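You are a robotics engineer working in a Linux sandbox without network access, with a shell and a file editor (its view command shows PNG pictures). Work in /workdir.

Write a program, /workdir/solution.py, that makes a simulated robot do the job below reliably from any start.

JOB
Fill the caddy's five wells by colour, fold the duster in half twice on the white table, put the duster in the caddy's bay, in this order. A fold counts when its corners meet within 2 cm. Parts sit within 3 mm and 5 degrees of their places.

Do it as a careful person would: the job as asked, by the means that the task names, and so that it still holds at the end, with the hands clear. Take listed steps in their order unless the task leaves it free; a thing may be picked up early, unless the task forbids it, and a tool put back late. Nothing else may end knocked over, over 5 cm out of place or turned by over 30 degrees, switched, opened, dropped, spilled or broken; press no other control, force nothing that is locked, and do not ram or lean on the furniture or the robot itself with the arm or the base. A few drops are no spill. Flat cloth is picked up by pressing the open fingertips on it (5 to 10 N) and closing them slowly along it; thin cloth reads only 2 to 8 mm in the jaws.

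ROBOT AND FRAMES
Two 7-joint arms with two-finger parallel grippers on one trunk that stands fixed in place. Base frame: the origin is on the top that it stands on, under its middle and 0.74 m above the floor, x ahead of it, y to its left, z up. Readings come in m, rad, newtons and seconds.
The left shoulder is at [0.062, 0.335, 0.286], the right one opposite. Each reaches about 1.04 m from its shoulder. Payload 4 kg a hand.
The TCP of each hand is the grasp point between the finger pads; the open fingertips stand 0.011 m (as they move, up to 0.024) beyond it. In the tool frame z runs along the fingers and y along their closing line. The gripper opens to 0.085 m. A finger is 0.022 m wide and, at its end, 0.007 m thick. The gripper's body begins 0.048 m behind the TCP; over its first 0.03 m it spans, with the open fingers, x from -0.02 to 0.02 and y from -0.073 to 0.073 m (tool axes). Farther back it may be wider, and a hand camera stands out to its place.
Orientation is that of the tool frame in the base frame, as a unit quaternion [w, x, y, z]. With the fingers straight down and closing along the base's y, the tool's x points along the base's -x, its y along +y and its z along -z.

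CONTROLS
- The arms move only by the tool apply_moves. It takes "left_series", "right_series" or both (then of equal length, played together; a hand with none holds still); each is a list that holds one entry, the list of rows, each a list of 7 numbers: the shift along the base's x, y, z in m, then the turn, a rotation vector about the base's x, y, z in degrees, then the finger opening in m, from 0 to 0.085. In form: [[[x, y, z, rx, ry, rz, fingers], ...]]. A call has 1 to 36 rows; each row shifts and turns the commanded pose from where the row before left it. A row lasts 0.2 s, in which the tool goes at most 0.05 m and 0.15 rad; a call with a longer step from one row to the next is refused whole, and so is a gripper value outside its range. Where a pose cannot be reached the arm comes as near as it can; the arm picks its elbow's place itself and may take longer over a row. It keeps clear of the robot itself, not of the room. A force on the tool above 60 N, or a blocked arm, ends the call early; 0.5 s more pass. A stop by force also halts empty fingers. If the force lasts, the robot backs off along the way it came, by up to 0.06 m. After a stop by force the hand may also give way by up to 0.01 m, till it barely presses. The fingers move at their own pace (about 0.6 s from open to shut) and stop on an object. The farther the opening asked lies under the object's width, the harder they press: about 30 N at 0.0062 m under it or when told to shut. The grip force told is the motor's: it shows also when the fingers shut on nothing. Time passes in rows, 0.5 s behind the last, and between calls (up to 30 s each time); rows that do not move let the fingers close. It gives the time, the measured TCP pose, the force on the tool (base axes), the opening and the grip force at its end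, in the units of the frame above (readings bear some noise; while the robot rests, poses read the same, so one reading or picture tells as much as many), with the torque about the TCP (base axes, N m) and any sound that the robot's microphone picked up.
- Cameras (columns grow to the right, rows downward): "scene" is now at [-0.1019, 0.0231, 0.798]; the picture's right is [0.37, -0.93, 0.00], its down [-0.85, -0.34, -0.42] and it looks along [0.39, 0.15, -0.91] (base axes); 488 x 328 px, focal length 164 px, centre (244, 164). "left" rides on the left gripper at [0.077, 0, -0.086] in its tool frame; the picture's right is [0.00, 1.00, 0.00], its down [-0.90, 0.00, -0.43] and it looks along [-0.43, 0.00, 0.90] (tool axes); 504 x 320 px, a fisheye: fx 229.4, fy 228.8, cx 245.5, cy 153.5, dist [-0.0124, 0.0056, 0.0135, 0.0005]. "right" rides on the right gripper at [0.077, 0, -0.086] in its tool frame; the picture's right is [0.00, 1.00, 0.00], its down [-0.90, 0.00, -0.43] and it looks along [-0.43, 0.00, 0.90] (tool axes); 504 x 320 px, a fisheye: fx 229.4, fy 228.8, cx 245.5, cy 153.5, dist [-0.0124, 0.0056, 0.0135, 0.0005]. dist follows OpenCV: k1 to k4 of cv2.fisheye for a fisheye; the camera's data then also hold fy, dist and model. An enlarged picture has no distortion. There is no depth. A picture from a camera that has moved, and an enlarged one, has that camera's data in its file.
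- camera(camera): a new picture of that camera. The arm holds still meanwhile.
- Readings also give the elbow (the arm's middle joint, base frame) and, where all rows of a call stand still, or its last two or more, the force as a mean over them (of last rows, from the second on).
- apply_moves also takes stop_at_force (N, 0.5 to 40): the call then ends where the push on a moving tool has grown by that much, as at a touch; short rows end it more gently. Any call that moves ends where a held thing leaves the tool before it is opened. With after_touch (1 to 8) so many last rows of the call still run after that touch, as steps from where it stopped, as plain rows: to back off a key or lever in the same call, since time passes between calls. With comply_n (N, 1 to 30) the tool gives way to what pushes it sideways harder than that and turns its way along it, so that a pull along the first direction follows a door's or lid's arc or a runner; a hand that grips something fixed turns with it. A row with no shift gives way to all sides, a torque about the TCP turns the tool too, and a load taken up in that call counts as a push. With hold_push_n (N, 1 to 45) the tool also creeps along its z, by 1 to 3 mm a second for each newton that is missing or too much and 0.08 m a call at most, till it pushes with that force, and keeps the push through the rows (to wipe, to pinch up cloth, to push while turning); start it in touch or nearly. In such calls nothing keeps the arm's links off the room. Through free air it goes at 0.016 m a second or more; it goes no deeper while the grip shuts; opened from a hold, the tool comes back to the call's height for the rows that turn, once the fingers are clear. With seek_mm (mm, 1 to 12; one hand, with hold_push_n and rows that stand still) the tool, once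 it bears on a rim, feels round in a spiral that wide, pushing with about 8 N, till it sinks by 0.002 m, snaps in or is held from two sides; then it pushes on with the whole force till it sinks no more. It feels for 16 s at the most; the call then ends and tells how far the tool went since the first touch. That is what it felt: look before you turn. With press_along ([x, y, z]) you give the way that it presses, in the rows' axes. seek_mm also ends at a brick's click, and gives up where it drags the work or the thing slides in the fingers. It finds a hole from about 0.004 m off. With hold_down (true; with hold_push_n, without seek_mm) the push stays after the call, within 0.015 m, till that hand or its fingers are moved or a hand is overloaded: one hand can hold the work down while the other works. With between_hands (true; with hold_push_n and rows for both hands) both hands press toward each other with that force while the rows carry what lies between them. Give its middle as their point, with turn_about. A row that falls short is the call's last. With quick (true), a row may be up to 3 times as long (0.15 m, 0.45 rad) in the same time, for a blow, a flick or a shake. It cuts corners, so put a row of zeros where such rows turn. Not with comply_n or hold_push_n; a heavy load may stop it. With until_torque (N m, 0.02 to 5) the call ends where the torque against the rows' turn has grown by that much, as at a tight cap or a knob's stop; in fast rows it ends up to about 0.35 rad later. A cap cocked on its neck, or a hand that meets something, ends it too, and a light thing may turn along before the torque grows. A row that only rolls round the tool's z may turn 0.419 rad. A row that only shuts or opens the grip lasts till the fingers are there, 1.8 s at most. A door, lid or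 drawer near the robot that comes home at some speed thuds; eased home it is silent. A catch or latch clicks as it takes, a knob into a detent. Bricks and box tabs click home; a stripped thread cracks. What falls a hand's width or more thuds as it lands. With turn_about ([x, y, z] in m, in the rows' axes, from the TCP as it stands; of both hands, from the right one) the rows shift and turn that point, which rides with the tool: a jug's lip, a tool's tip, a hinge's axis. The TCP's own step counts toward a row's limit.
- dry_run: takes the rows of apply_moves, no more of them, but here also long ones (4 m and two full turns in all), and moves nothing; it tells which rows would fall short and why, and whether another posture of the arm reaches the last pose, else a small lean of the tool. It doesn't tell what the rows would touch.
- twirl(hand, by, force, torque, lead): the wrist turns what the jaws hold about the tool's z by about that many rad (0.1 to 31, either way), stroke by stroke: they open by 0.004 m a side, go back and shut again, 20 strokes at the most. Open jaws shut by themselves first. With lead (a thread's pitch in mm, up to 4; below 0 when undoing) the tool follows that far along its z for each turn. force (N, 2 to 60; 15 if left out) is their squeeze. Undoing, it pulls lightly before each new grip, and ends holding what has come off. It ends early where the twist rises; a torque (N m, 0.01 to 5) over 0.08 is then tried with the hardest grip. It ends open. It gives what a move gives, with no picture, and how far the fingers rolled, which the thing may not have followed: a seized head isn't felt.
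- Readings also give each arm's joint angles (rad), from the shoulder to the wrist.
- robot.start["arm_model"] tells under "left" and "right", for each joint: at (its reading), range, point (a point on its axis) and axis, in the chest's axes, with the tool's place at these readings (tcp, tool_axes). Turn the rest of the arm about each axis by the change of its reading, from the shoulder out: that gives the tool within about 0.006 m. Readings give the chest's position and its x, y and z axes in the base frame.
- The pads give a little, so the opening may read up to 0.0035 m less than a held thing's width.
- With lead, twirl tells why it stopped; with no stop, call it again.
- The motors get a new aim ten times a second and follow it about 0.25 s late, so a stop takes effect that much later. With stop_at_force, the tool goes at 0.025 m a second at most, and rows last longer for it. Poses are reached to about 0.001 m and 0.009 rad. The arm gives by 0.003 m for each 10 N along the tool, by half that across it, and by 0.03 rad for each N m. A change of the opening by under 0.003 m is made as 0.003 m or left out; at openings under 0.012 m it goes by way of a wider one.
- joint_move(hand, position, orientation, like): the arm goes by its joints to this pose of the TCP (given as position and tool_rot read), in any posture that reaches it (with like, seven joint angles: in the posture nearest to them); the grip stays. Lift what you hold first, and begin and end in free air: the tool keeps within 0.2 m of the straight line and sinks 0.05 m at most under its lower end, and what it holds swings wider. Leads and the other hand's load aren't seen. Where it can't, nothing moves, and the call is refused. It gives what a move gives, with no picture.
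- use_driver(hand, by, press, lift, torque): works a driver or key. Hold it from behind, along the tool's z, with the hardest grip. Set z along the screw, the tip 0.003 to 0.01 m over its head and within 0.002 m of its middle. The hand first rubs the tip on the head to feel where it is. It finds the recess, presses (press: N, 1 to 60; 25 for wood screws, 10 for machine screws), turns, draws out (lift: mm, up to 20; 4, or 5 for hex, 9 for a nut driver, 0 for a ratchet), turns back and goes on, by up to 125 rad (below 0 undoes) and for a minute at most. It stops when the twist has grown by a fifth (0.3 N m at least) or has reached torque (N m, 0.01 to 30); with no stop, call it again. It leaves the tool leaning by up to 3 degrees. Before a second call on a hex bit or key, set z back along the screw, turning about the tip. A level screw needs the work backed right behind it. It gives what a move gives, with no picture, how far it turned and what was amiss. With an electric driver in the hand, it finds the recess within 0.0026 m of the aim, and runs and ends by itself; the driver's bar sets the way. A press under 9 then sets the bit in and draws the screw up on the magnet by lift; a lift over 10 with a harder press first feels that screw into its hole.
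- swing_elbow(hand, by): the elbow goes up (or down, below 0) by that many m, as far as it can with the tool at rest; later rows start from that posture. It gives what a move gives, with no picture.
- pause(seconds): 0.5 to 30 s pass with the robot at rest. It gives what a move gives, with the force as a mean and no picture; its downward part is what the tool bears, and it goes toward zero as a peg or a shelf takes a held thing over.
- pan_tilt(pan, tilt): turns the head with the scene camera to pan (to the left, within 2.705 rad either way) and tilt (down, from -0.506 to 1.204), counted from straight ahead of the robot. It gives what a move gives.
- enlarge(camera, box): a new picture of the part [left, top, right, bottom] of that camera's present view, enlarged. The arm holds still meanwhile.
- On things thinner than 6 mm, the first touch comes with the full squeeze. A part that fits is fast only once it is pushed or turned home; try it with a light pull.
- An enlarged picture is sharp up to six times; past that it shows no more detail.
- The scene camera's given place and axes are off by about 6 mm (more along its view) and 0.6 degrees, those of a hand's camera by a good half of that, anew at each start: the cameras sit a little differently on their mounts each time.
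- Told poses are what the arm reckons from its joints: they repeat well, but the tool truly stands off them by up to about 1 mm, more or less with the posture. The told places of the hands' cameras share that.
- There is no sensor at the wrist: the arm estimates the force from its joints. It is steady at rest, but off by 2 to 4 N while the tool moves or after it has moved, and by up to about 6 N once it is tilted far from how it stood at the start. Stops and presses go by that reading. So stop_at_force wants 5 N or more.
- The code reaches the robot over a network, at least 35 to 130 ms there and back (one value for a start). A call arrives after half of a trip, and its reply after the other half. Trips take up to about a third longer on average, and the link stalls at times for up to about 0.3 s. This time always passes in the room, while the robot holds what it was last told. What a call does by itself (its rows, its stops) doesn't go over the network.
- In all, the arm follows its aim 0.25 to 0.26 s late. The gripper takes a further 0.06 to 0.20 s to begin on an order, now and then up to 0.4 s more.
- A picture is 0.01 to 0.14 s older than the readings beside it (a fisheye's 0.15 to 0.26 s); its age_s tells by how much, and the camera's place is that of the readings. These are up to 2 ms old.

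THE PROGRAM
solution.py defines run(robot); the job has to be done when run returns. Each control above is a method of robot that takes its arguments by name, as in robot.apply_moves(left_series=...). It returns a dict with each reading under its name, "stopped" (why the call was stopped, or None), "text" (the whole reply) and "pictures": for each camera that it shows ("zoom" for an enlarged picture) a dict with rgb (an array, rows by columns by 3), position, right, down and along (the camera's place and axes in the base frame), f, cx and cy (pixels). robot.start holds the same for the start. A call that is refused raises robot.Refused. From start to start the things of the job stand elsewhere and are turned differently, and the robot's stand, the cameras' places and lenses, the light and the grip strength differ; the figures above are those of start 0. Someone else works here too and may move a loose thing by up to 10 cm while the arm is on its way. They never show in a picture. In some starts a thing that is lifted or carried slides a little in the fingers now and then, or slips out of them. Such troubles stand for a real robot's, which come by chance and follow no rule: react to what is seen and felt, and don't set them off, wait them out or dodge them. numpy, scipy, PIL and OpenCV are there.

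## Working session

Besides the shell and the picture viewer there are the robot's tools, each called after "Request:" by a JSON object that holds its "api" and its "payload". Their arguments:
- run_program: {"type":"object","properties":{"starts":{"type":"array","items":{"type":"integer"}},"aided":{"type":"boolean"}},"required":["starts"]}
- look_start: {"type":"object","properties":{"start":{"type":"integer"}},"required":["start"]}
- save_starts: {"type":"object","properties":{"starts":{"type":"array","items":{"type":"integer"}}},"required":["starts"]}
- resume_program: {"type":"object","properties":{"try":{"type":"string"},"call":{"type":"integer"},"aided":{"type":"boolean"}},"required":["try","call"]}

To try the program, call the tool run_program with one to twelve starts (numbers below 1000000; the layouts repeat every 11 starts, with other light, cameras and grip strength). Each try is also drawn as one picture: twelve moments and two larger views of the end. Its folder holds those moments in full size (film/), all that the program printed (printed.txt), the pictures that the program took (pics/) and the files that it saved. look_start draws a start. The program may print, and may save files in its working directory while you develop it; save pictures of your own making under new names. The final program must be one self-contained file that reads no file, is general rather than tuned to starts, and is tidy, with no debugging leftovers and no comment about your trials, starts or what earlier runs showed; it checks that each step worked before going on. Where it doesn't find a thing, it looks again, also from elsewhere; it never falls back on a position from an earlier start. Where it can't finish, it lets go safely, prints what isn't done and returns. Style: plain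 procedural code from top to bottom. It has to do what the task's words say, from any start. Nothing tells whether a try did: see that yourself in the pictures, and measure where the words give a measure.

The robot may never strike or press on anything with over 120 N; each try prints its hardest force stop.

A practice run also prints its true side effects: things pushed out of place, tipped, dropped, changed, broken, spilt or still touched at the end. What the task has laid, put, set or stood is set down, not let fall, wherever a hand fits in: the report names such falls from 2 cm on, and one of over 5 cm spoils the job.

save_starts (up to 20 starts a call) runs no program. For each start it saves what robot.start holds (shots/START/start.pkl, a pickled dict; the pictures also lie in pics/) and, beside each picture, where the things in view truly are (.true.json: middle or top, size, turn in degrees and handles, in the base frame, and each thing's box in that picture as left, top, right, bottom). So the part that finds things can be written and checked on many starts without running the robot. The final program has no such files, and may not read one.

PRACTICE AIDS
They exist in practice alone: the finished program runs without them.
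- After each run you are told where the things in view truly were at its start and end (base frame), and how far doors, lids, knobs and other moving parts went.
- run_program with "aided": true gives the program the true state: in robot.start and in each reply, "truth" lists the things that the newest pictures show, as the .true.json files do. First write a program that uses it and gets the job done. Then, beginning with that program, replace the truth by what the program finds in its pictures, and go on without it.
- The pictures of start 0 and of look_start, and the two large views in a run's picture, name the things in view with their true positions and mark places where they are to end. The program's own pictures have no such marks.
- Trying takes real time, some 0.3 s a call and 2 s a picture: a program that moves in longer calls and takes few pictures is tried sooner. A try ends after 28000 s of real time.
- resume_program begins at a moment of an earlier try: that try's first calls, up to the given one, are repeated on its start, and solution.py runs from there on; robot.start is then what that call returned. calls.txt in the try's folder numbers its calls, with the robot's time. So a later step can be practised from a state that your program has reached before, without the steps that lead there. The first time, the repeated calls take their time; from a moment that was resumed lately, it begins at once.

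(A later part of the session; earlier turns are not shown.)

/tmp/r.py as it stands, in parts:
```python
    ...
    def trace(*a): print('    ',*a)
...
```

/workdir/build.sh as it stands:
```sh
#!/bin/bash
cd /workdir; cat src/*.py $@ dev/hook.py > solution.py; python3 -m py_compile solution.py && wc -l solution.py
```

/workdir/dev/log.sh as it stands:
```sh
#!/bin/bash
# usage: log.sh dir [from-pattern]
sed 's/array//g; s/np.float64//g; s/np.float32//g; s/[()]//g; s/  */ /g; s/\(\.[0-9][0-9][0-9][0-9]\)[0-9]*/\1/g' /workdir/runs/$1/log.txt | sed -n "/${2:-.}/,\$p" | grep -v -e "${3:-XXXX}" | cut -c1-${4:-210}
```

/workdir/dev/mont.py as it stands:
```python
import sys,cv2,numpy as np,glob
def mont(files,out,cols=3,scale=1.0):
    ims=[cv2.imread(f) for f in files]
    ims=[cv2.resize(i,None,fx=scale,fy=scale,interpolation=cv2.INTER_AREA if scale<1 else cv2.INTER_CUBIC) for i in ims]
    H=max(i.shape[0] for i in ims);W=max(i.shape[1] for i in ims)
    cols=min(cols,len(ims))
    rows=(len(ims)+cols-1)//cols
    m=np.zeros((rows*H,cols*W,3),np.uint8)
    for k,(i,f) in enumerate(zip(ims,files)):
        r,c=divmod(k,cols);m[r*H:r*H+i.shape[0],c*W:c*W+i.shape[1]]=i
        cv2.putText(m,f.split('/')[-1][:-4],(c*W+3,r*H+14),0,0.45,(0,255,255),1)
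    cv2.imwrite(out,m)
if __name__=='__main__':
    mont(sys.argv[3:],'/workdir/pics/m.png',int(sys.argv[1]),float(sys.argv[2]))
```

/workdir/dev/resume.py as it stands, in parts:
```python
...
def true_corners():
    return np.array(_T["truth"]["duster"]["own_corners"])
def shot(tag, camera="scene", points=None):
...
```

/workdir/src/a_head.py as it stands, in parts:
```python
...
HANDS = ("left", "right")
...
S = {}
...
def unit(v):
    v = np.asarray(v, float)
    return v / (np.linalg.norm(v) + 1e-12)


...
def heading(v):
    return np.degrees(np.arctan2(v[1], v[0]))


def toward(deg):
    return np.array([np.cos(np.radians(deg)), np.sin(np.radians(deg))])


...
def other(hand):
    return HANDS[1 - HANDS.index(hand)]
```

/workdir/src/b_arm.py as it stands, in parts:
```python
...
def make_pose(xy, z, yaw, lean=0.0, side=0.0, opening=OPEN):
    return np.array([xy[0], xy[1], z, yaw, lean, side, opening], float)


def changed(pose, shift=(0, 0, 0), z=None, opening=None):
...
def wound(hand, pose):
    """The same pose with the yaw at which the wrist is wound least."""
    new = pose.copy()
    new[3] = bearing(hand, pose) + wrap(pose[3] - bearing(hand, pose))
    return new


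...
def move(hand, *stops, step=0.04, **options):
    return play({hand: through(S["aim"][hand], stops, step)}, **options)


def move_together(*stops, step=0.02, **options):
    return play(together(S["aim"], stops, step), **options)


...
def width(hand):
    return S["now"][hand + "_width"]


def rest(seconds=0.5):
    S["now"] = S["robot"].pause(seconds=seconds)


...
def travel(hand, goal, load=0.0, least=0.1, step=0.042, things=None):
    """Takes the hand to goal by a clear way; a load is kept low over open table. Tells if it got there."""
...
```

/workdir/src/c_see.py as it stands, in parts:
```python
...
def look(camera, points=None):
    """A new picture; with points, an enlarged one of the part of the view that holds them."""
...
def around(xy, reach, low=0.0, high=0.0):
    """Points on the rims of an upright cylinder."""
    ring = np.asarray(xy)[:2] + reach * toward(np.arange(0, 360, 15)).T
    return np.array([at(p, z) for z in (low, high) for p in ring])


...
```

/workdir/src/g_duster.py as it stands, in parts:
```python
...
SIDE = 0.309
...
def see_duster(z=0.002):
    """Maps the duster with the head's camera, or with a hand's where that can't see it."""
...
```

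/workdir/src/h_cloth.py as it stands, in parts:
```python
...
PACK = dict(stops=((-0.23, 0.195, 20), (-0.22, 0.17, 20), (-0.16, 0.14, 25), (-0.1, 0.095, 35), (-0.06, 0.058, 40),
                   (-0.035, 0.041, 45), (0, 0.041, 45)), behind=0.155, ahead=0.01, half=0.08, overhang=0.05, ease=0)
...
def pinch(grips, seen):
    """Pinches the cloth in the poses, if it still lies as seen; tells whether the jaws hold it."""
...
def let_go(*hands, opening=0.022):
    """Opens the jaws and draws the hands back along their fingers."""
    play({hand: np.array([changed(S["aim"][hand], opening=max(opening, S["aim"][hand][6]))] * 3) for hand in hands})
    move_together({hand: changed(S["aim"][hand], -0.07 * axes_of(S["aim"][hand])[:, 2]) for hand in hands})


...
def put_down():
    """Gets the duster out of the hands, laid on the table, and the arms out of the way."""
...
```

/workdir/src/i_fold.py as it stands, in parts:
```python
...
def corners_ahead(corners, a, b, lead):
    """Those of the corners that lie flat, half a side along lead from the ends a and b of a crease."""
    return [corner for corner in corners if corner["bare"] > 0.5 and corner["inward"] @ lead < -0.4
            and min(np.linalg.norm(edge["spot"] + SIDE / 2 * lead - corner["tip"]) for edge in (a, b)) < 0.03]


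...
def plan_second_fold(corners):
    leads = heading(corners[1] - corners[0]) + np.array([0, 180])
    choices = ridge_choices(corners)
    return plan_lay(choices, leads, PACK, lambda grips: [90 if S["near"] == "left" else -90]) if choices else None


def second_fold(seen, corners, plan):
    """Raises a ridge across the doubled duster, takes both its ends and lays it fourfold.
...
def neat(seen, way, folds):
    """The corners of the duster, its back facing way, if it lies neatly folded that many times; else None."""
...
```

View /workdir/pics/m.png

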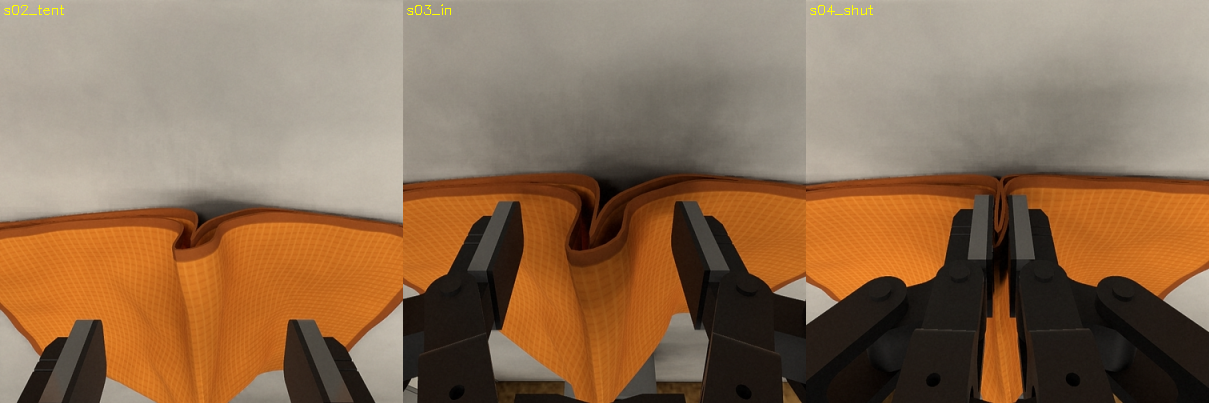

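```bash
cd /workdir; cat > dev/c2.py <<'E'
def tell(tag):
    look("scene"); c = true_corners() * 1000; d = np.linalg.norm(c[:, None] - c, axis=2)
    trace(tag, (c - c[1] * [1, 1, 0]).round().astype(int).tolist(), "0-1", (c[0] - c[1]).round().astype(int).tolist(), "3-2", (c[3] - c[2]).round().astype(int).tolist(), int(d.max()), width("left"), width("right"))
P = eval(open("/workdir/dev/param.txt").read())
def ridge_grips(hand, corners):
    middle = (corners[0] + corners[1]) / 2
    out = unit(middle - (corners[2] + corners[3]) / 2)
    pinching = wound(hand, make_pose(middle - 0.0055 * out + [0, P["dA"]], 0.027, heading(out), 10, opening=0.045))
    lifted = changed(pinching, z=0.027 + P["lift"], opening=0.0)
    spot = middle - 0.1385 * out + [0, P["dB"]]
    taking = wound(other(hand), make_pose(spot, 0.027, heading(-out), 7, opening=P["open"]))
    level = make_pose(spot, lifted[2] - P["lower"], taking[3], 7, opening=0.0)
    return pinching, lifted, taking, level
def experiment():
    seen = see_duster(0.005); corners = neat(seen, toward(180), 1); plan = plan_second_fold(corners)
    hand = next(iter(plan["grips"])); B = other(hand)
    pinching, lifted, taking, level = ridge_grips(hand, corners)
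    pinch({hand: pinching}, seen); move(hand, lifted, step=0.01); rest(); tell("lifted")
    travel(B, changed(taking, z=0.1)); rest(); shot("tent", B, around(taking[:2], 0.07, 0, 0.05))
    pinch({B: taking}, None); tell("shut"); shot("shut", B, around(taking[:2], 0.05, 0, 0.05))
    move(B, level, step=0.012); rest(); tell("level")
    move_together(*plan["stops"][:2], step=0.025); rest(); tell("hang")
    move_together(*plan["stops"][2:], step=0.018)
    let_go(*HANDS); tell("free"); move_together({h: changed(S["aim"][h], (0, 0.05), z=0.2) for h in HANDS}); shot("pack", "scene", around([0.31, 0], 0.13))
E
echo 'dict(lift=0.05,dA=0.0,dB=0.0,open=0.04,lower=0.015)' > dev/param.txt; ./build.sh dev/resume.py dev/c2.py
```

```text
2290 solution.py
```

Request:
{"api": "resume_program", "payload": {"try": "051_start4", "call": 423, "aided": true}}

```text
start 4: the program ran to its end; ended at 796 s after 38 calls; force stops 0; side effects: none; picture: runs/053_start4/film.png
truly, at the start (base frame, m): glue stick middle [0.225, -0.04, 0.046], turned -166.0 degrees; oil bottle middle [0.364, 0.069, 0.044], turned -101.0 degrees; nozzle tube middle [0.066, -0.2, 0.031], turned 100.0 degrees; paste bottle middle [0.392, -0.232, 0.035], turned -137.0 degrees; grease pot middle [0.186, 0.043, 0.025], turned 23.0 degrees; duster middle [0.295, 0.25, 0.021], its own corners [[0.33, 0.265, 0.001], [0.254, 0.355, 0.001], [0.351, 0.279, 0.001], [0.233, 0.133, 0.001]], 24% lying open; white table top [0.14, 0.25, 0.0], turned -90.0 degrees; caddy's bay top [0.323, 0.575, 0.004], turned -90.0 degrees; care caddy middle [0.29, 0.575, 0.011], turned 90.0 degrees
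truly, at the end (base frame, m): glue stick middle [0.189, 0.484, 0.05], turned -10.0 degrees; oil bottle middle [0.189, 0.527, 0.048], turned -32.0 degrees; nozzle tube middle [0.189, 0.569, 0.035], turned 159.0 degrees; paste bottle middle [0.188, 0.609, 0.039], turned -48.0 degrees; grease pot middle [0.188, 0.655, 0.029], turned 134.0 degrees; duster middle [0.316, -0.001, 0.005], its own corners [[0.395, -0.062, 0.001], [0.396, -0.065, 0.003], [0.381, -0.094, 0.001], [0.392, -0.069, 0.009]], 27% lying open; white table top [0.14, 0.25, 0.0], turned -90.0 degrees; caddy's bay top [0.325, 0.573, 0.004], turned -90.0 degrees; leaflet middle [-0.109, 0.396, 0.133], turned 90.0 degrees; care caddy middle [0.293, 0.573, 0.011], turned 90.0 degrees
```

```bash
cd /workdir; dev/log.sh 053_start4 pinched "unmoved\|shot" 200; python3 dev/mont.py 3 0.8 runs/053_start4/s0[234]*.png
```

```text
[433 756s] pinched ['right', 0.0268, 0.0036]
[436 759s] lifted [[-4, 4, 3], [0, 0, 1], [-14, -285, 3], [-11, -277, 7]] 0-1 [-4, 4, 2] 3-2 [3, 8, 4] 289 0.08 0.0036
[447 779s] pinched ['left', 0.0273, 0.006]
[448 779s] shut [[-2, 2, 2], [0, 0, 1], [-16, -257, 3], [-11, -246, 8]] 0-1 [-2, 2, 1] 3-2 [5, 11, 5] 259 0.006 0.0036
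[452 782s] level [[-2, 3, 3], [0, 0, 1], [-21, -244, 4], [-14, -229, 6]] 0-1 [-2, 3, 2] 3-2 [7, 15, 2] 247 0.0052 0.0036
[455 786s] hang [[-2, 3, 39], [0, 0, 40], [-13, -17, 18], [-2, -24, 46]] 0-1 [-2, 3, -1] 3-2 [11, -7, 28] 31 0.0052 0.0036
[459 793s] free [[-1, 3, 1], [0, 0, 3], [-15, -29, 1], [-4, -4, 9]] 0-1 [-1, 3, -2] 3-2 [11, 25, 8] 34 0.022 0.0216
[460 796s] NOTE ['right hand out of reach, approached as far as the arm can: row 4 row 4: joint 6 at its end 1 is at the shoulder; short by 0.014 m and 0.0 rad']
[461 796s] END wall 241.6085 cpu 1.2932
```

View /workdir/pics/m.png

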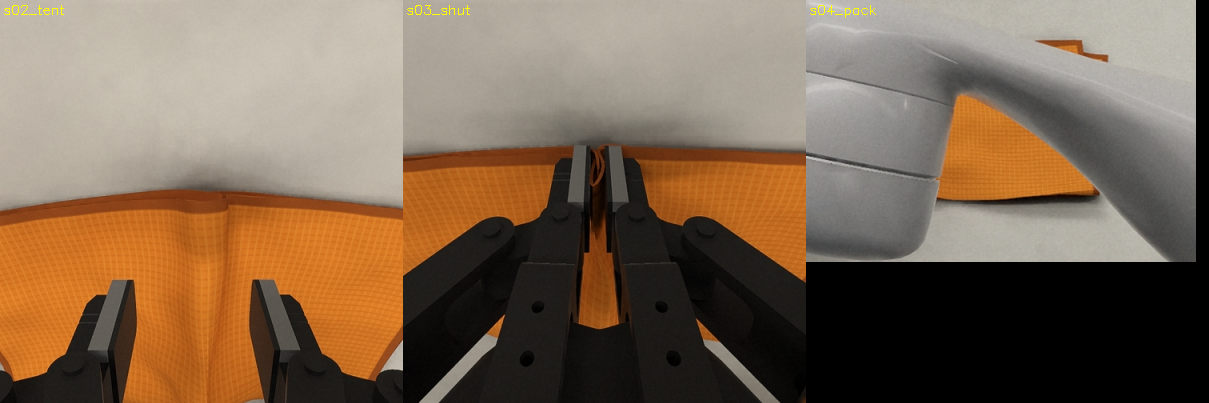

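```bash
cd /workdir; python3 - <<'E'
p='src/i_fold.py'; s=open(p).read()
s=s.replace('''    return [corner for corner in corners if corner["bare"] > 0.5 and corner["inward"] @ lead < -0.4
            and min(np.linalg.norm(edge["spot"] + SIDE / 2 * lead - corner["tip"]) for edge in (a, b)) < 0.03]
''','''    found = [[corner for corner in corners if corner["bare"] > 0.5 and corner["inward"] @ unit(edge["inward"] - lead) > 0.9
              and np.linalg.norm(edge["spot"] + SIDE / 2 * lead - corner["tip"]) < 0.03] for edge in (a, b)]
    return [near[0] for near in found if near]
''')
s=s.replace('''        let_go(*HANDS)
        return {"way": plan["way"], "closed"''','''        let_go(*HANDS)
        move_together(plan["stops"][1], step=0.04)
        return {"way": plan["way"], "closed"''')
open(p,'w').write(s)
E
cat > dev/c2.py <<'E'
def tell(tag):
    look("scene"); c = true_corners() * 1000; d = np.linalg.norm(c[:, None] - c, axis=2)
    trace(tag, (c - c[1] * [1, 1, 0]).round().astype(int).tolist(), "0-1", (c[0] - c[1]).round().astype(int).tolist(), "3-2", (c[3] - c[2]).round().astype(int).tolist(), int(d.max()), width("left"), width("right"))
P = eval(open("/workdir/dev/param.txt").read())
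_rg = ridge_grips
def ridge_grips(hand, corners):
    a, b, c, d = _rg(hand, corners)
    return changed(a, (0, P["dA"])), changed(b, (0, P["dA"], P["dl"])), changed(c, (0, P["dB"], P["dz"])), changed(d, (0, P["dB"], P["dl"] + P["lev"]))
if "pack" in P: PACK["stops"] = P["pack"]
def experiment():
    seen = see_duster(0.005); corners = neat(seen, toward(180), 1); plan = plan_second_fold(corners)
    second_fold(seen, corners, plan); put_down(); tell("free"); shot("pack", "scene", around([0.31, 0], 0.13))
E
echo 'dict(dA=-0.005,dB=0.0,dl=0.03,dz=0.02,lev=0.0)' > dev/param.txt; ./build.sh dev/resume.py dev/c2.py
```

```text
2280 solution.py
```

Request:
{"api": "resume_program", "payload": {"try": "051_start4", "call": 423, "aided": true}}

```text
start 4: the program ran to its end; ended at 821 s after 35 calls; force stops 0; side effects: none; picture: runs/054_start4/film.png
truly, at the start (base frame, m): glue stick middle [0.225, -0.04, 0.046], turned -166.0 degrees; oil bottle middle [0.364, 0.069, 0.044], turned -101.0 degrees; nozzle tube middle [0.066, -0.2, 0.031], turned 100.0 degrees; paste bottle middle [0.392, -0.232, 0.035], turned -137.0 degrees; grease pot middle [0.186, 0.043, 0.025], turned 23.0 degrees; duster middle [0.295, 0.25, 0.021], its own corners [[0.33, 0.265, 0.001], [0.254, 0.355, 0.001], [0.351, 0.279, 0.001], [0.233, 0.133, 0.001]], 24% lying open; white table top [0.14, 0.25, 0.0], turned -90.0 degrees; caddy's bay top [0.323, 0.575, 0.004], turned -90.0 degrees; care caddy middle [0.29, 0.575, 0.011], turned 90.0 degrees
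truly, at the end (base frame, m): glue stick middle [0.189, 0.484, 0.05], turned -10.0 degrees; oil bottle middle [0.189, 0.527, 0.048], turned -32.0 degrees; nozzle tube middle [0.189, 0.569, 0.035], turned 159.0 degrees; paste bottle middle [0.188, 0.609, 0.039], turned -48.0 degrees; grease pot middle [0.188, 0.655, 0.029], turned 134.0 degrees; duster middle [0.306, -0.009, 0.006], its own corners [[0.357, -0.092, 0.001], [0.361, -0.096, 0.004], [0.376, -0.097, 0.007], [0.389, -0.069, 0.008]], 28% lying open; white table top [0.14, 0.25, 0.0], turned -90.0 degrees; caddy's bay top [0.325, 0.573, 0.004], turned -90.0 degrees; care caddy middle [0.293, 0.573, 0.011], turned 90.0 degrees
```

```bash
cd /workdir; dev/log.sh 054_start4 pinched "unmoved\|shot" 200; echo 'dict(dA=-0.005,dB=0.0,dl=-0.012,dz=-0.003,lev=0.0)' > dev/param.txt
```

```text
[433 756s] pinched ['right', 0.0273, 0.004]
[439 782s] clamp 0.004 0.0036
[444 793s] laid True [0.004, 0.004]
[457 820s] free [[-4, 4, 1], [0, 0, 4], [15, -1, 7], [28, 27, 8]] 0-1 [-4, 4, -3] 3-2 [13, 28, 1] 40 0.022 0.022
[458 820s] END wall 264.1296 cpu 1.5245
```

Request:
{"api": "resume_program", "payload": {"try": "051_start4", "call": 423, "aided": true}}

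```text
start 4: the program ran to its end; ended at 810 s after 35 calls; force stops 0; side effects: none; picture: runs/055_start4/film.png
truly, at the start (base frame, m): glue stick middle [0.225, -0.04, 0.046], turned -166.0 degrees; oil bottle middle [0.364, 0.069, 0.044], turned -101.0 degrees; nozzle tube middle [0.066, -0.2, 0.031], turned 100.0 degrees; paste bottle middle [0.392, -0.232, 0.035], turned -137.0 degrees; grease pot middle [0.186, 0.043, 0.025], turned 23.0 degrees; duster middle [0.295, 0.25, 0.021], its own corners [[0.33, 0.265, 0.001], [0.254, 0.355, 0.001], [0.351, 0.279, 0.001], [0.233, 0.133, 0.001]], 24% lying open; white table top [0.14, 0.25, 0.0], turned -90.0 degrees; caddy's bay top [0.323, 0.575, 0.004], turned -90.0 degrees; care caddy middle [0.29, 0.575, 0.011], turned 90.0 degrees
truly, at the end (base frame, m): glue stick middle [0.189, 0.484, 0.05], turned -10.0 degrees; oil bottle middle [0.189, 0.527, 0.048], turned -32.0 degrees; nozzle tube middle [0.189, 0.569, 0.035], turned 159.0 degrees; paste bottle middle [0.188, 0.609, 0.039], turned -48.0 degrees; grease pot middle [0.188, 0.655, 0.029], turned 134.0 degrees; duster middle [0.28, -0.025, 0.013], its own corners [[0.338, -0.095, 0.001], [0.274, -0.029, 0.001], [0.208, -0.142, 0.006], [0.393, -0.069, 0.005]], 33% lying open; white table top [0.14, 0.25, 0.0], turned -90.0 degrees; caddy's bay top [0.325, 0.573, 0.004], turned -90.0 degrees; care caddy middle [0.293, 0.573, 0.011], turned 90.0 degrees
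```

```bash
cd /workdir; dev/log.sh 055_start4 pinched "unmoved\|shot" 200; python3 dev/mont.py 3 1 runs/05[45]_start4/s02*.png
```

```text
[433 760s] pinched ['right', 0.0268, 0.002]
[439 773s] clamp 0.0024 0.002
[444 784s] laid True [0.002, 0.0024]
[457 810s] free [[64, -66, 1], [0, 0, 1], [-66, -113, 6], [119, -40, 5]] 0-1 [64, -66, 0] 3-2 [185, 73, -1] 198 0.022 0.022
[458 810s] END wall 110.1252 cpu 1.1986
```

View /workdir/pics/m.png

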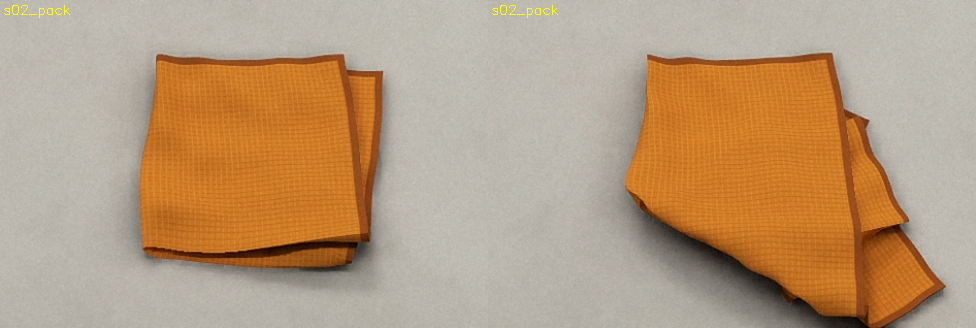

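```bash
cd /workdir; ls; wc -l src/*.py dev/*.py; cat build.sh; cat src/a_head.py src/b_arm.py
```

```text
__pycache__
build.sh
dev
pics
runs
shots
solution.py
src
start0
    45 src/a_head.py
   368 src/b_arm.py
   161 src/c_see.py
   101 src/d_table.py
   300 src/e_find.py
   361 src/f_wells.py
   194 src/g_duster.py
   255 src/h_cloth.py
   332 src/i_fold.py
    43 src/z_run.py
    44 dev/base.py
   170 dev/c0.py
     2 dev/c1.py
    12 dev/c2.py
    25 dev/e1.py
    16 dev/e2.py
    62 dev/hook.py
    22 dev/kin.py
    26 dev/lib.py
    14 dev/mont.py
    10 dev/moves.py
    46 dev/resume.py
    28 dev/t1.py
    23 dev/tc.py
    15 dev/tm.py
     9 dev/tp.py
  2684 total
#!/bin/bash
cd /workdir; cat src/*.py $@ dev/hook.py > solution.py; python3 -m py_compile solution.py && wc -l solution.py
"""Fill the caddy's wells by colour, spread and fold the duster, lay it in the caddy's bay."""
import itertools

import cv2
import numpy as np
from scipy import ndimage, optimize
from scipy.spatial.transform import Rotation

HANDS = ("left", "right")
OPEN = 0.085
UP = np.array([0.0, 0.0, 1.0])

# What the program knows at the moment: the robot, its last readings and what it has seen.
S = {}


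class Stuck(Exception):
    """A step that cannot be finished."""


def unit(v):
    v = np.asarray(v, float)
    return v / (np.linalg.norm(v) + 1e-12)


def wrap(deg):
    return (deg + 180.0) % 360.0 - 180.0


def heading(v):
    return np.degrees(np.arctan2(v[1], v[0]))


def toward(deg):
    return np.array([np.cos(np.radians(deg)), np.sin(np.radians(deg))])


def at(xy, z):
    return np.array([xy[0], xy[1], z], float)


def other(hand):
    return HANDS[1 - HANDS.index(hand)]


# ---------------------------------------------------------------- arms
# A pose is [x, y, z, yaw, lean, side, opening]: the camera's side of the tool faces the heading
# yaw, the wrist leans that way by lean and sideways by side (degrees). Yaw is not wrapped, so that
# it also tells how the wrist is wound.

UPPER_ARM, FOREARM, WRIST_TO_TCP = 0.421, 0.314, 0.3095
CELL = 0.01
MAP_X, MAP_Y = np.arange(-0.3, 0.85, CELL), np.arange(-0.95, 0.96, CELL)
MAP = np.dstack(np.meshgrid(MAP_X, MAP_Y, indexing="ij"))
POST = [([0.01, 0, 0], [0.01, 0, 0.09], 0.05), ([0, 0, 0.1], [-0.08, 0, 0.7], 0.035)]


def make_pose(xy, z, yaw, lean=0.0, side=0.0, opening=OPEN):
    return np.array([xy[0], xy[1], z, yaw, lean, side, opening], float)


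def changed(pose, shift=(0, 0, 0), z=None, opening=None):
    new = pose.copy()
    new[:len(shift)] += shift
    if z is not None:
        new[2] = z
    if opening is not None:
        new[6] = opening
    return new


def axes_of(pose):
    return Rotation.from_euler("ZYX", pose[..., 3:6], degrees=True).as_matrix() * [1.0, -1.0, -1.0]


def tipping(way, angle):
    """The turn that tips an upright tool so that its wrist leads along way."""
    return Rotation.from_rotvec(np.cross(UP, at(way, 0)) * np.radians(angle)).as_matrix()


def oriented(pose, axes):
    """The pose with the tool's axes replaced, its yaw wound as before."""
    yaw, lean, side = Rotation.from_matrix(axes * [1, -1, -1]).as_euler("ZYX", degrees=True)
    return make_pose(pose, pose[2], pose[3] + wrap(yaw - pose[3]), lean, side, pose[6])


def wrist_of(pose):
    return pose[..., :3] - WRIST_TO_TCP * axes_of(pose)[..., 2]


def bearing(hand, pose):
    """Heading of the wrist as seen from the shoulder."""
    return heading(wrist_of(pose) - S["shoulder"][hand])


def wound(hand, pose):
    """The same pose with the yaw at which the wrist is wound least."""
    new = pose.copy()
    new[3] = bearing(hand, pose) + wrap(pose[3] - bearing(hand, pose))
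    return new


def measured_axes(hand):
    w, x, y, z = S["now"][hand + "_tool_rot"]
    return Rotation.from_quat([x, y, z, w]).as_matrix()


def measured(hand):
    """The pose that the readings give, with the opening last asked."""
    pose = oriented(S["aim"][hand], measured_axes(hand))
    pose[:3] = S["now"][hand + "_position"]
    return pose


def resync(hand):
    """Takes the aim from the readings and the winding from the last joint."""
    pose = measured(hand)
    roll = np.degrees(S["now"][hand + "_joint angles"][6]) * (-1 if hand == "left" else 1)
    expected = bearing(hand, pose) + roll
    pose[3] = expected + wrap(pose[3] - expected)
    S["aim"][hand] = pose


def posture(hand, poses):
    """Elbow, wrist and the room left to the joint limits (below 0: out of reach), elbow up."""
    poses = np.atleast_2d(poses)
    shoulder, axes, wrist = S["shoulder"][hand], axes_of(poses), wrist_of(poses)
    span = wrist - shoulder
    length, flat = np.linalg.norm(span, axis=1), np.hypot(span[:, 0], span[:, 1])
    cosine = (UPPER_ARM ** 2 + length ** 2 - FOREARM ** 2) / (2 * UPPER_ARM * length)
    rise = np.arctan2(span[:, 2], flat) + np.arccos(np.clip(cosine, -1, 1))
    out = span * [1, 1, 0] / flat[:, None]
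    elbow = shoulder + UPPER_ARM * (out * np.cos(rise)[:, None] + UP * np.sin(rise)[:, None])
    forearm = (wrist - elbow) / FOREARM
    bent = np.arccos(np.clip(np.sum(forearm * axes[:, :, 2], axis=1), -1, 1))
    hinge = np.cross(forearm, axes[:, :, 2])
    outward = np.cross(axes[:, :, 2], hinge)
    roll = np.degrees(np.arctan2(np.sum(outward * axes[:, :, 1], axis=1), np.sum(outward * axes[:, :, 0], axis=1)))
    nominal = poses[:, 3] - heading(span.T)
    roll = np.radians(nominal + wrap(roll - nominal))
    room = np.min([(length - 0.255) * 5, (0.715 - length) * 5, (flat - 0.12) * 5, 1.97 - bent, bent - 0.2,
                   2.85 - np.abs(roll)], axis=0)
    return elbow, wrist, room


def tool_balls(opening):
    """Balls (x, y, z, radius in the tool frame) that cover the fingers, the gripper and its camera."""
    finger, knuckle = opening / 2 + 0.004, 0.035 + opening * 0.25
    balls = [(0, s * finger, z, 0.011) for s in (-1, 1) for z in (0.012, -0.005)]
    balls += [(0, s * (finger + 0.008), -0.028, 0.015) for s in (-1, 1)]
    balls += [(0, s * knuckle, z, 0.02) for s in (-1, 0, 1) for z in (-0.068, -0.09)]
    balls += [(0.08, s * 0.012, -0.098, 0.024) for s in (-1, 1)] + [(0.05, 0, -0.13, 0.03)]
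    balls += [(0, 0, z, 0.045) for z in (-0.12, -0.17, -0.22, -0.27, -0.31)]
    return np.array(balls)


def to_segment(points, a, b):
    a, b = np.asarray(a, float), np.asarray(b, float)
    along = np.sum((points - a) * (b - a), axis=-1) / (np.sum((b - a) ** 2, axis=-1) + 1e-12)
    return np.linalg.norm(points - a - np.clip(along, 0, 1)[..., None] * (b - a), axis=-1)


def balls_at(poses, load=0.0):
    """The tool's balls at poses; load is how far something in the jaws hangs below the TCP."""
    poses = np.atleast_2d(poses)
    balls = tool_balls(poses[:, 6].max())
    centres = poses[:, None, :3] + np.einsum("nij,kj->nki", axes_of(poses), balls[:, :3])
    radii = balls[:, 3]
    if load:
        centres = np.concatenate([centres, poses[:, None, :3] - UP * (load - 0.02)], axis=1)
        radii = np.append(radii, 0.02)
    return centres, radii


def gap_to_robot(hand, poses, load=0.0):
    """For each pose, the arm's gap to the post, the arms' feet and its own upper arm."""
    centres, radii = balls_at(poses, load)
    elbow, wrist, _ = posture(hand, poses)
    shoulder = S["shoulder"][hand]
    parts = POST + [(s * [1, 1, 0], s, 0.052) for s in S["shoulder"].values()]
    gaps = [(to_segment(centres, a, b) - r - radii).min(1) for a, b, r in parts]
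    gaps.append((to_segment(centres, shoulder, elbow[:, None]) - 0.05 - radii).min(1))
    links = np.concatenate([np.linspace(elbow, wrist, 6), np.linspace(elbow, shoulder, 6)])
    gaps += [to_segment(links, a, b).min(0) - r - 0.05 for a, b, r in POST]
    return np.min(gaps, axis=0)


def gap_between(poses):
    """The gap between the two arms, for each of the poses of both."""
    arms = []
    for hand in HANDS:
        centres, radii = balls_at(poses[hand])
        elbow, wrist, _ = posture(hand, poses[hand])
        links = np.concatenate([np.linspace(elbow, wrist, 6), np.linspace(elbow, S["shoulder"][hand], 7)])
        arms.append((np.concatenate([centres, links.transpose(1, 0, 2)], axis=1), np.append(radii, [0.05] * 13)))
    (a, a_radii), (b, b_radii) = arms
    return (np.linalg.norm(a[:, :, None] - b[:, None], axis=3) - a_radii[:, None] - b_radii).min((1, 2))


def beside_things(poses, things, load):
    """The tool's balls, the things (x, y, radius, height) near them and the level gaps between them."""
    centres, radii = balls_at(poses, load)
    flat = centres[..., :2].reshape(-1, 2)
    things = np.vstack([things, [9, 9, 0, 0]])
    near = np.all((things[:, :2] > flat.min(0) - 0.12) & (things[:, :2] < flat.max(0) + 0.12), axis=1)
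    things = things[near | (things[:, 0] == 9)]
    beside = np.hypot(centres[:, :, None, 0] - things[:, 0], centres[:, :, None, 1] - things[:, 1]) - things[:, 2]
    return centres, radii, things, np.maximum(beside, 0)


def gap_to_things(poses, things, load=0.0):
    """Least gap between the tool at poses and things."""
    centres, radii, things, beside = beside_things(poses, things, load)
    return (np.hypot(beside, np.maximum(centres[:, :, None, 2] - things[:, 3], 0)) - radii[:, None]).min()


def gap_to_table(poses):
    """Least height over the table of the gripper's body, its camera and the wrist."""
    centres, radii = balls_at(poses)
    return (centres[:, 6:, 2] - radii[6:]).min()


def lowest_clear(poses, things, load, margins):
    """For each pose, the lowest z at which the tool passes over the things with the margin."""
    centres, radii, things, beside = beside_things(poses, things, load)
    over = (radii[None, :, None] + margins[:, None, None]) ** 2 - beside ** 2
    needed = np.where(over > 0, things[:, 3] + np.sqrt(np.maximum(over, 0)), -1).max(2)
    return (needed - centres[..., 2]).max(1) + poses[:, 2]


def fits(hand, poses, things, room=0.02, gap=0.01):
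    """Whether the arm reaches all the poses without touching anything."""
    return (posture(hand, poses)[2].min() > room and gap_to_robot(hand, poses).min() > gap
            and gap_to_things(poses, things) > gap)


def line(start, end, step=0.04, turn=7.5):
    """Poses a row apart from start (left out) to end; the opening is set at once."""
    angle = np.degrees(Rotation.from_matrix(axes_of(start).T @ axes_of(end)).magnitude())
    angle = max(angle, np.abs(end - start)[3:6].max())
    count = max(1, int(np.ceil(max(np.linalg.norm((end - start)[:3]) / step, angle / turn) - 1e-6)))
    poses = np.linspace(start, end, count + 1)[1:]
    poses[:, 6] = end[6]
    return poses


def through(start, stops, step=0.04):
    stops = [start] + list(stops)
    return np.concatenate([line(a, b, step) for a, b in zip(stops, stops[1:])])


def together(start, stops, step=0.02):
    """Poses a row apart for the hands in stops, which reach each stop at the same time."""
    paths = {hand: [] for hand in stops[0]}
    for stop in stops:
        count = max(len(line(start[hand], stop[hand], step)) for hand in paths)
        for hand in paths:
            paths[hand].append(np.linspace(changed(start[hand], opening=stop[hand][6]), stop[hand], count + 1)[1:])
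        start = stop
    return {hand: np.concatenate(parts) for hand, parts in paths.items()}


def paced(poses, step, turn=0.135):
    """The way through poses (the first one left out), cut into rows of equal effort."""
    axes = axes_of(poses)
    turns = Rotation.from_matrix(axes[1:] @ axes[:-1].transpose(0, 2, 1)).magnitude()
    effort = np.maximum(np.linalg.norm(np.diff(poses[:, :3], axis=0), axis=1) / step, turns / turn)
    effort = np.concatenate([[0], np.cumsum(effort + 1e-9)])
    marks = np.linspace(0, effort[-1], int(np.ceil(effort[-1])) + 1)[1:]
    rows = np.array([np.interp(marks, effort, column) for column in poses.T]).T
    rows[:, 6] = poses[-1, 6]
    return rows


def rows_of(start, poses):
    chain = np.vstack([start, poses])
    axes = axes_of(chain)
    turns = Rotation.from_matrix(axes[1:] @ axes[:-1].transpose(0, 2, 1)).as_rotvec(degrees=True)
    return np.hstack([np.diff(chain[:, :3], axis=0), turns, np.clip(chain[1:, 6:], 0, OPEN)]).tolist()


def in_reach(hand, poses):
    """Asks the robot whether it can follow the poses from where the hand stands."""
    keep = np.unique(np.round(np.linspace(0, len(poses) - 1, min(len(poses), 36))).astype(int))
    try:
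        reply = S["robot"].dry_run(**{hand + "_series": [rows_of(S["aim"][hand], poses[keep])]})
    except S["robot"].Refused:
        return False
    return "fall short" not in reply["text"]


def play(paths, **options):
    """Plays the poses of one or both hands; tells whether they got to the end."""
    count = max(len(poses) for poses in paths.values())
    paths = {hand: np.vstack([poses] + [poses[-1]] * (count - len(poses))) for hand, poses in paths.items()}
    calls = -(-count // 36)
    for part in np.array_split(np.arange(count), calls):
        series = {hand + "_series": [rows_of(S["aim"][hand], poses[part])] for hand, poses in paths.items()}
        S["now"] = S["robot"].apply_moves(**series, **options)
        arrived = not S["now"]["stopped"]
        for hand, poses in paths.items():
            S["aim"][hand] = poses[part[-1]].copy()
            off = np.abs(measured(hand) - S["aim"][hand])
            missed = off[:3].max() > 0.008 or off[3:6].max() > 3
            if S["now"]["stopped"] or missed or "hold_push_n" in options:
                S["aim"][hand] = measured(hand)
            arrived = arrived and not missed
        if not arrived:
            return False
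    return True


def move(hand, *stops, step=0.04, **options):
    return play({hand: through(S["aim"][hand], stops, step)}, **options)


def move_together(*stops, step=0.02, **options):
    return play(together(S["aim"], stops, step), **options)


def grip(hand, opening):
    return move(hand, changed(S["aim"][hand], opening=opening))


def width(hand):
    return S["now"][hand + "_width"]


def rest(seconds=0.5):
    S["now"] = S["robot"].pause(seconds=seconds)


def route(hand, start, goal, shape, things, load, least):
    """A clear way round the shoulder, as low as may be, or None; shape bends it and twists the tool."""
    shoulder = S["shoulder"][hand][:2]
    a, b = start[:2] - shoulder, goal[:2] - shoulder
    t = np.linspace(0, 1, 31)
    bump = np.sin(np.pi * t)
    radius = np.linalg.norm(a) * (1 - t) + np.linalg.norm(b) * t + bump * (shape[0] * (1 - t) + shape[1] * t)
    poses = np.linspace(start, goal, len(t))
    poses[:, :2] = shoulder + radius[:, None] * toward(heading(a) * (1 - t) + heading(b) * t).T
    poses[:, 3] += bump * shape[2]
    poses[:, 6] = max(start[6], goal[6], width(hand))
    ease = np.minimum(1, 5 * bump)
    z = np.maximum(lowest_clear(poses, things, load, 0.003 + 0.019 * ease), least)
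    z[[0, -1]] = np.maximum(z[[0, -1]], [start[2], goal[2]])
    run = np.concatenate([[0], np.cumsum(np.linalg.norm(np.diff(poses[:, :2], axis=0), axis=1))])
    for _ in range(12):
        poses[:, 2] = (ndimage.maximum_filter1d(z, 3) - np.abs(run[:, None] - run) * (1.0 if load else 0.4)).max(1)
        if poses[:, 2].max() > 0.5:
            return None
        tight = (posture(hand, poses)[2] < 0.03 * ease - 0.03) | (gap_to_robot(hand, poses, load) < 0.022 * ease - 0.01)
        if not tight[1:-1].any():
            apart = gap_between({hand: poses, other(hand): S["aim"][other(hand)]}) > 0.025 * ease - 0.01
            return np.vstack([start, poses, goal]) if apart[1:-1].all() else None
        z = np.where(tight, poses[:, 2] + 0.025, z)
    return None


def travel(hand, goal, load=0.0, least=0.1, step=0.042, things=None):
    """Takes the hand to goal by a clear way; a load is kept low over open table. Tells if it got there."""
    start = S["aim"][hand]
    things = obstacles() if things is None else things
    far = np.linalg.norm(goal[:2] - start[:2]) > 0.1
    bends = (0.0, -0.14, -0.07, 0.07, 0.14) if load and far else (0.0,)
    ways = []
    for shapes in (itertools.product(bends, bends, (0, -50, 50) if load and far else (0,)),
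                   ((b, b, twist) for b in (0.0, -0.08, 0.08, 0.16) for twist in (0, -45, 45))):
        for shape in shapes:
            poses = route(hand, start, goal, shape, things, load, least)
            if poses is not None:
                poses = paced(poses, step, 0.1 if load else 0.135)
                ways.append((len(poses) + (drop_risk(poses, load) if load else 0), poses))
        if ways and (load or min(way[1][:, 2].max() for way in ways) < max(start[2], goal[2]) + 0.08):
            break
    for _, poses in sorted(ways, key=lambda way: way[0])[:5]:
        if in_reach(hand, poses):
            return play({hand: poses})
    return False


def parked(hand):
    s = 1 if hand == "left" else -1
    return make_pose(S["shoulder"][hand][:2] + 0.3 * toward(60 * s), 0.38, 75 * s, -10, opening=S["aim"][hand][6])


def unwind(hand, goal):
    """Goes by the joints to goal, elbow up and wrist unwound."""
    x, y, z, w = Rotation.from_matrix(axes_of(goal)).as_quat()
    s = -1 if hand == "left" else 1
    first = s * np.radians(bearing(hand, goal))
    S["now"] = S["robot"].joint_move(hand=hand, position=goal[:3].tolist(), orientation=[w, x, y, z],
                                     like=[first, 0.2, 0, 1.5, 0, 1.4, s * np.radians(goal[3]) - first])
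    resync(hand)


def park(*hands):
    """Takes the hands up and aside, out of the head camera's view of the table's middle."""
    for hand in hands:
        goal = parked(hand)
        if np.abs(S["aim"][hand] - goal)[:3].max() < 0.01:
            continue
        if abs(S["now"][hand + "_joint angles"][2]) < 0.5 and travel(hand, goal, least=0.14):
            continue
        now = S["aim"][hand]
        move(hand, changed(now, z=max(now[2], 0.4)), changed(now, (min(0, 0.38 - now[0]), 0), z=0.41))
        try:
            unwind(hand, goal)
        except S["robot"].Refused:
            if not travel(hand, goal):
                raise Stuck(f"the {hand} arm can't get out of the way")
```

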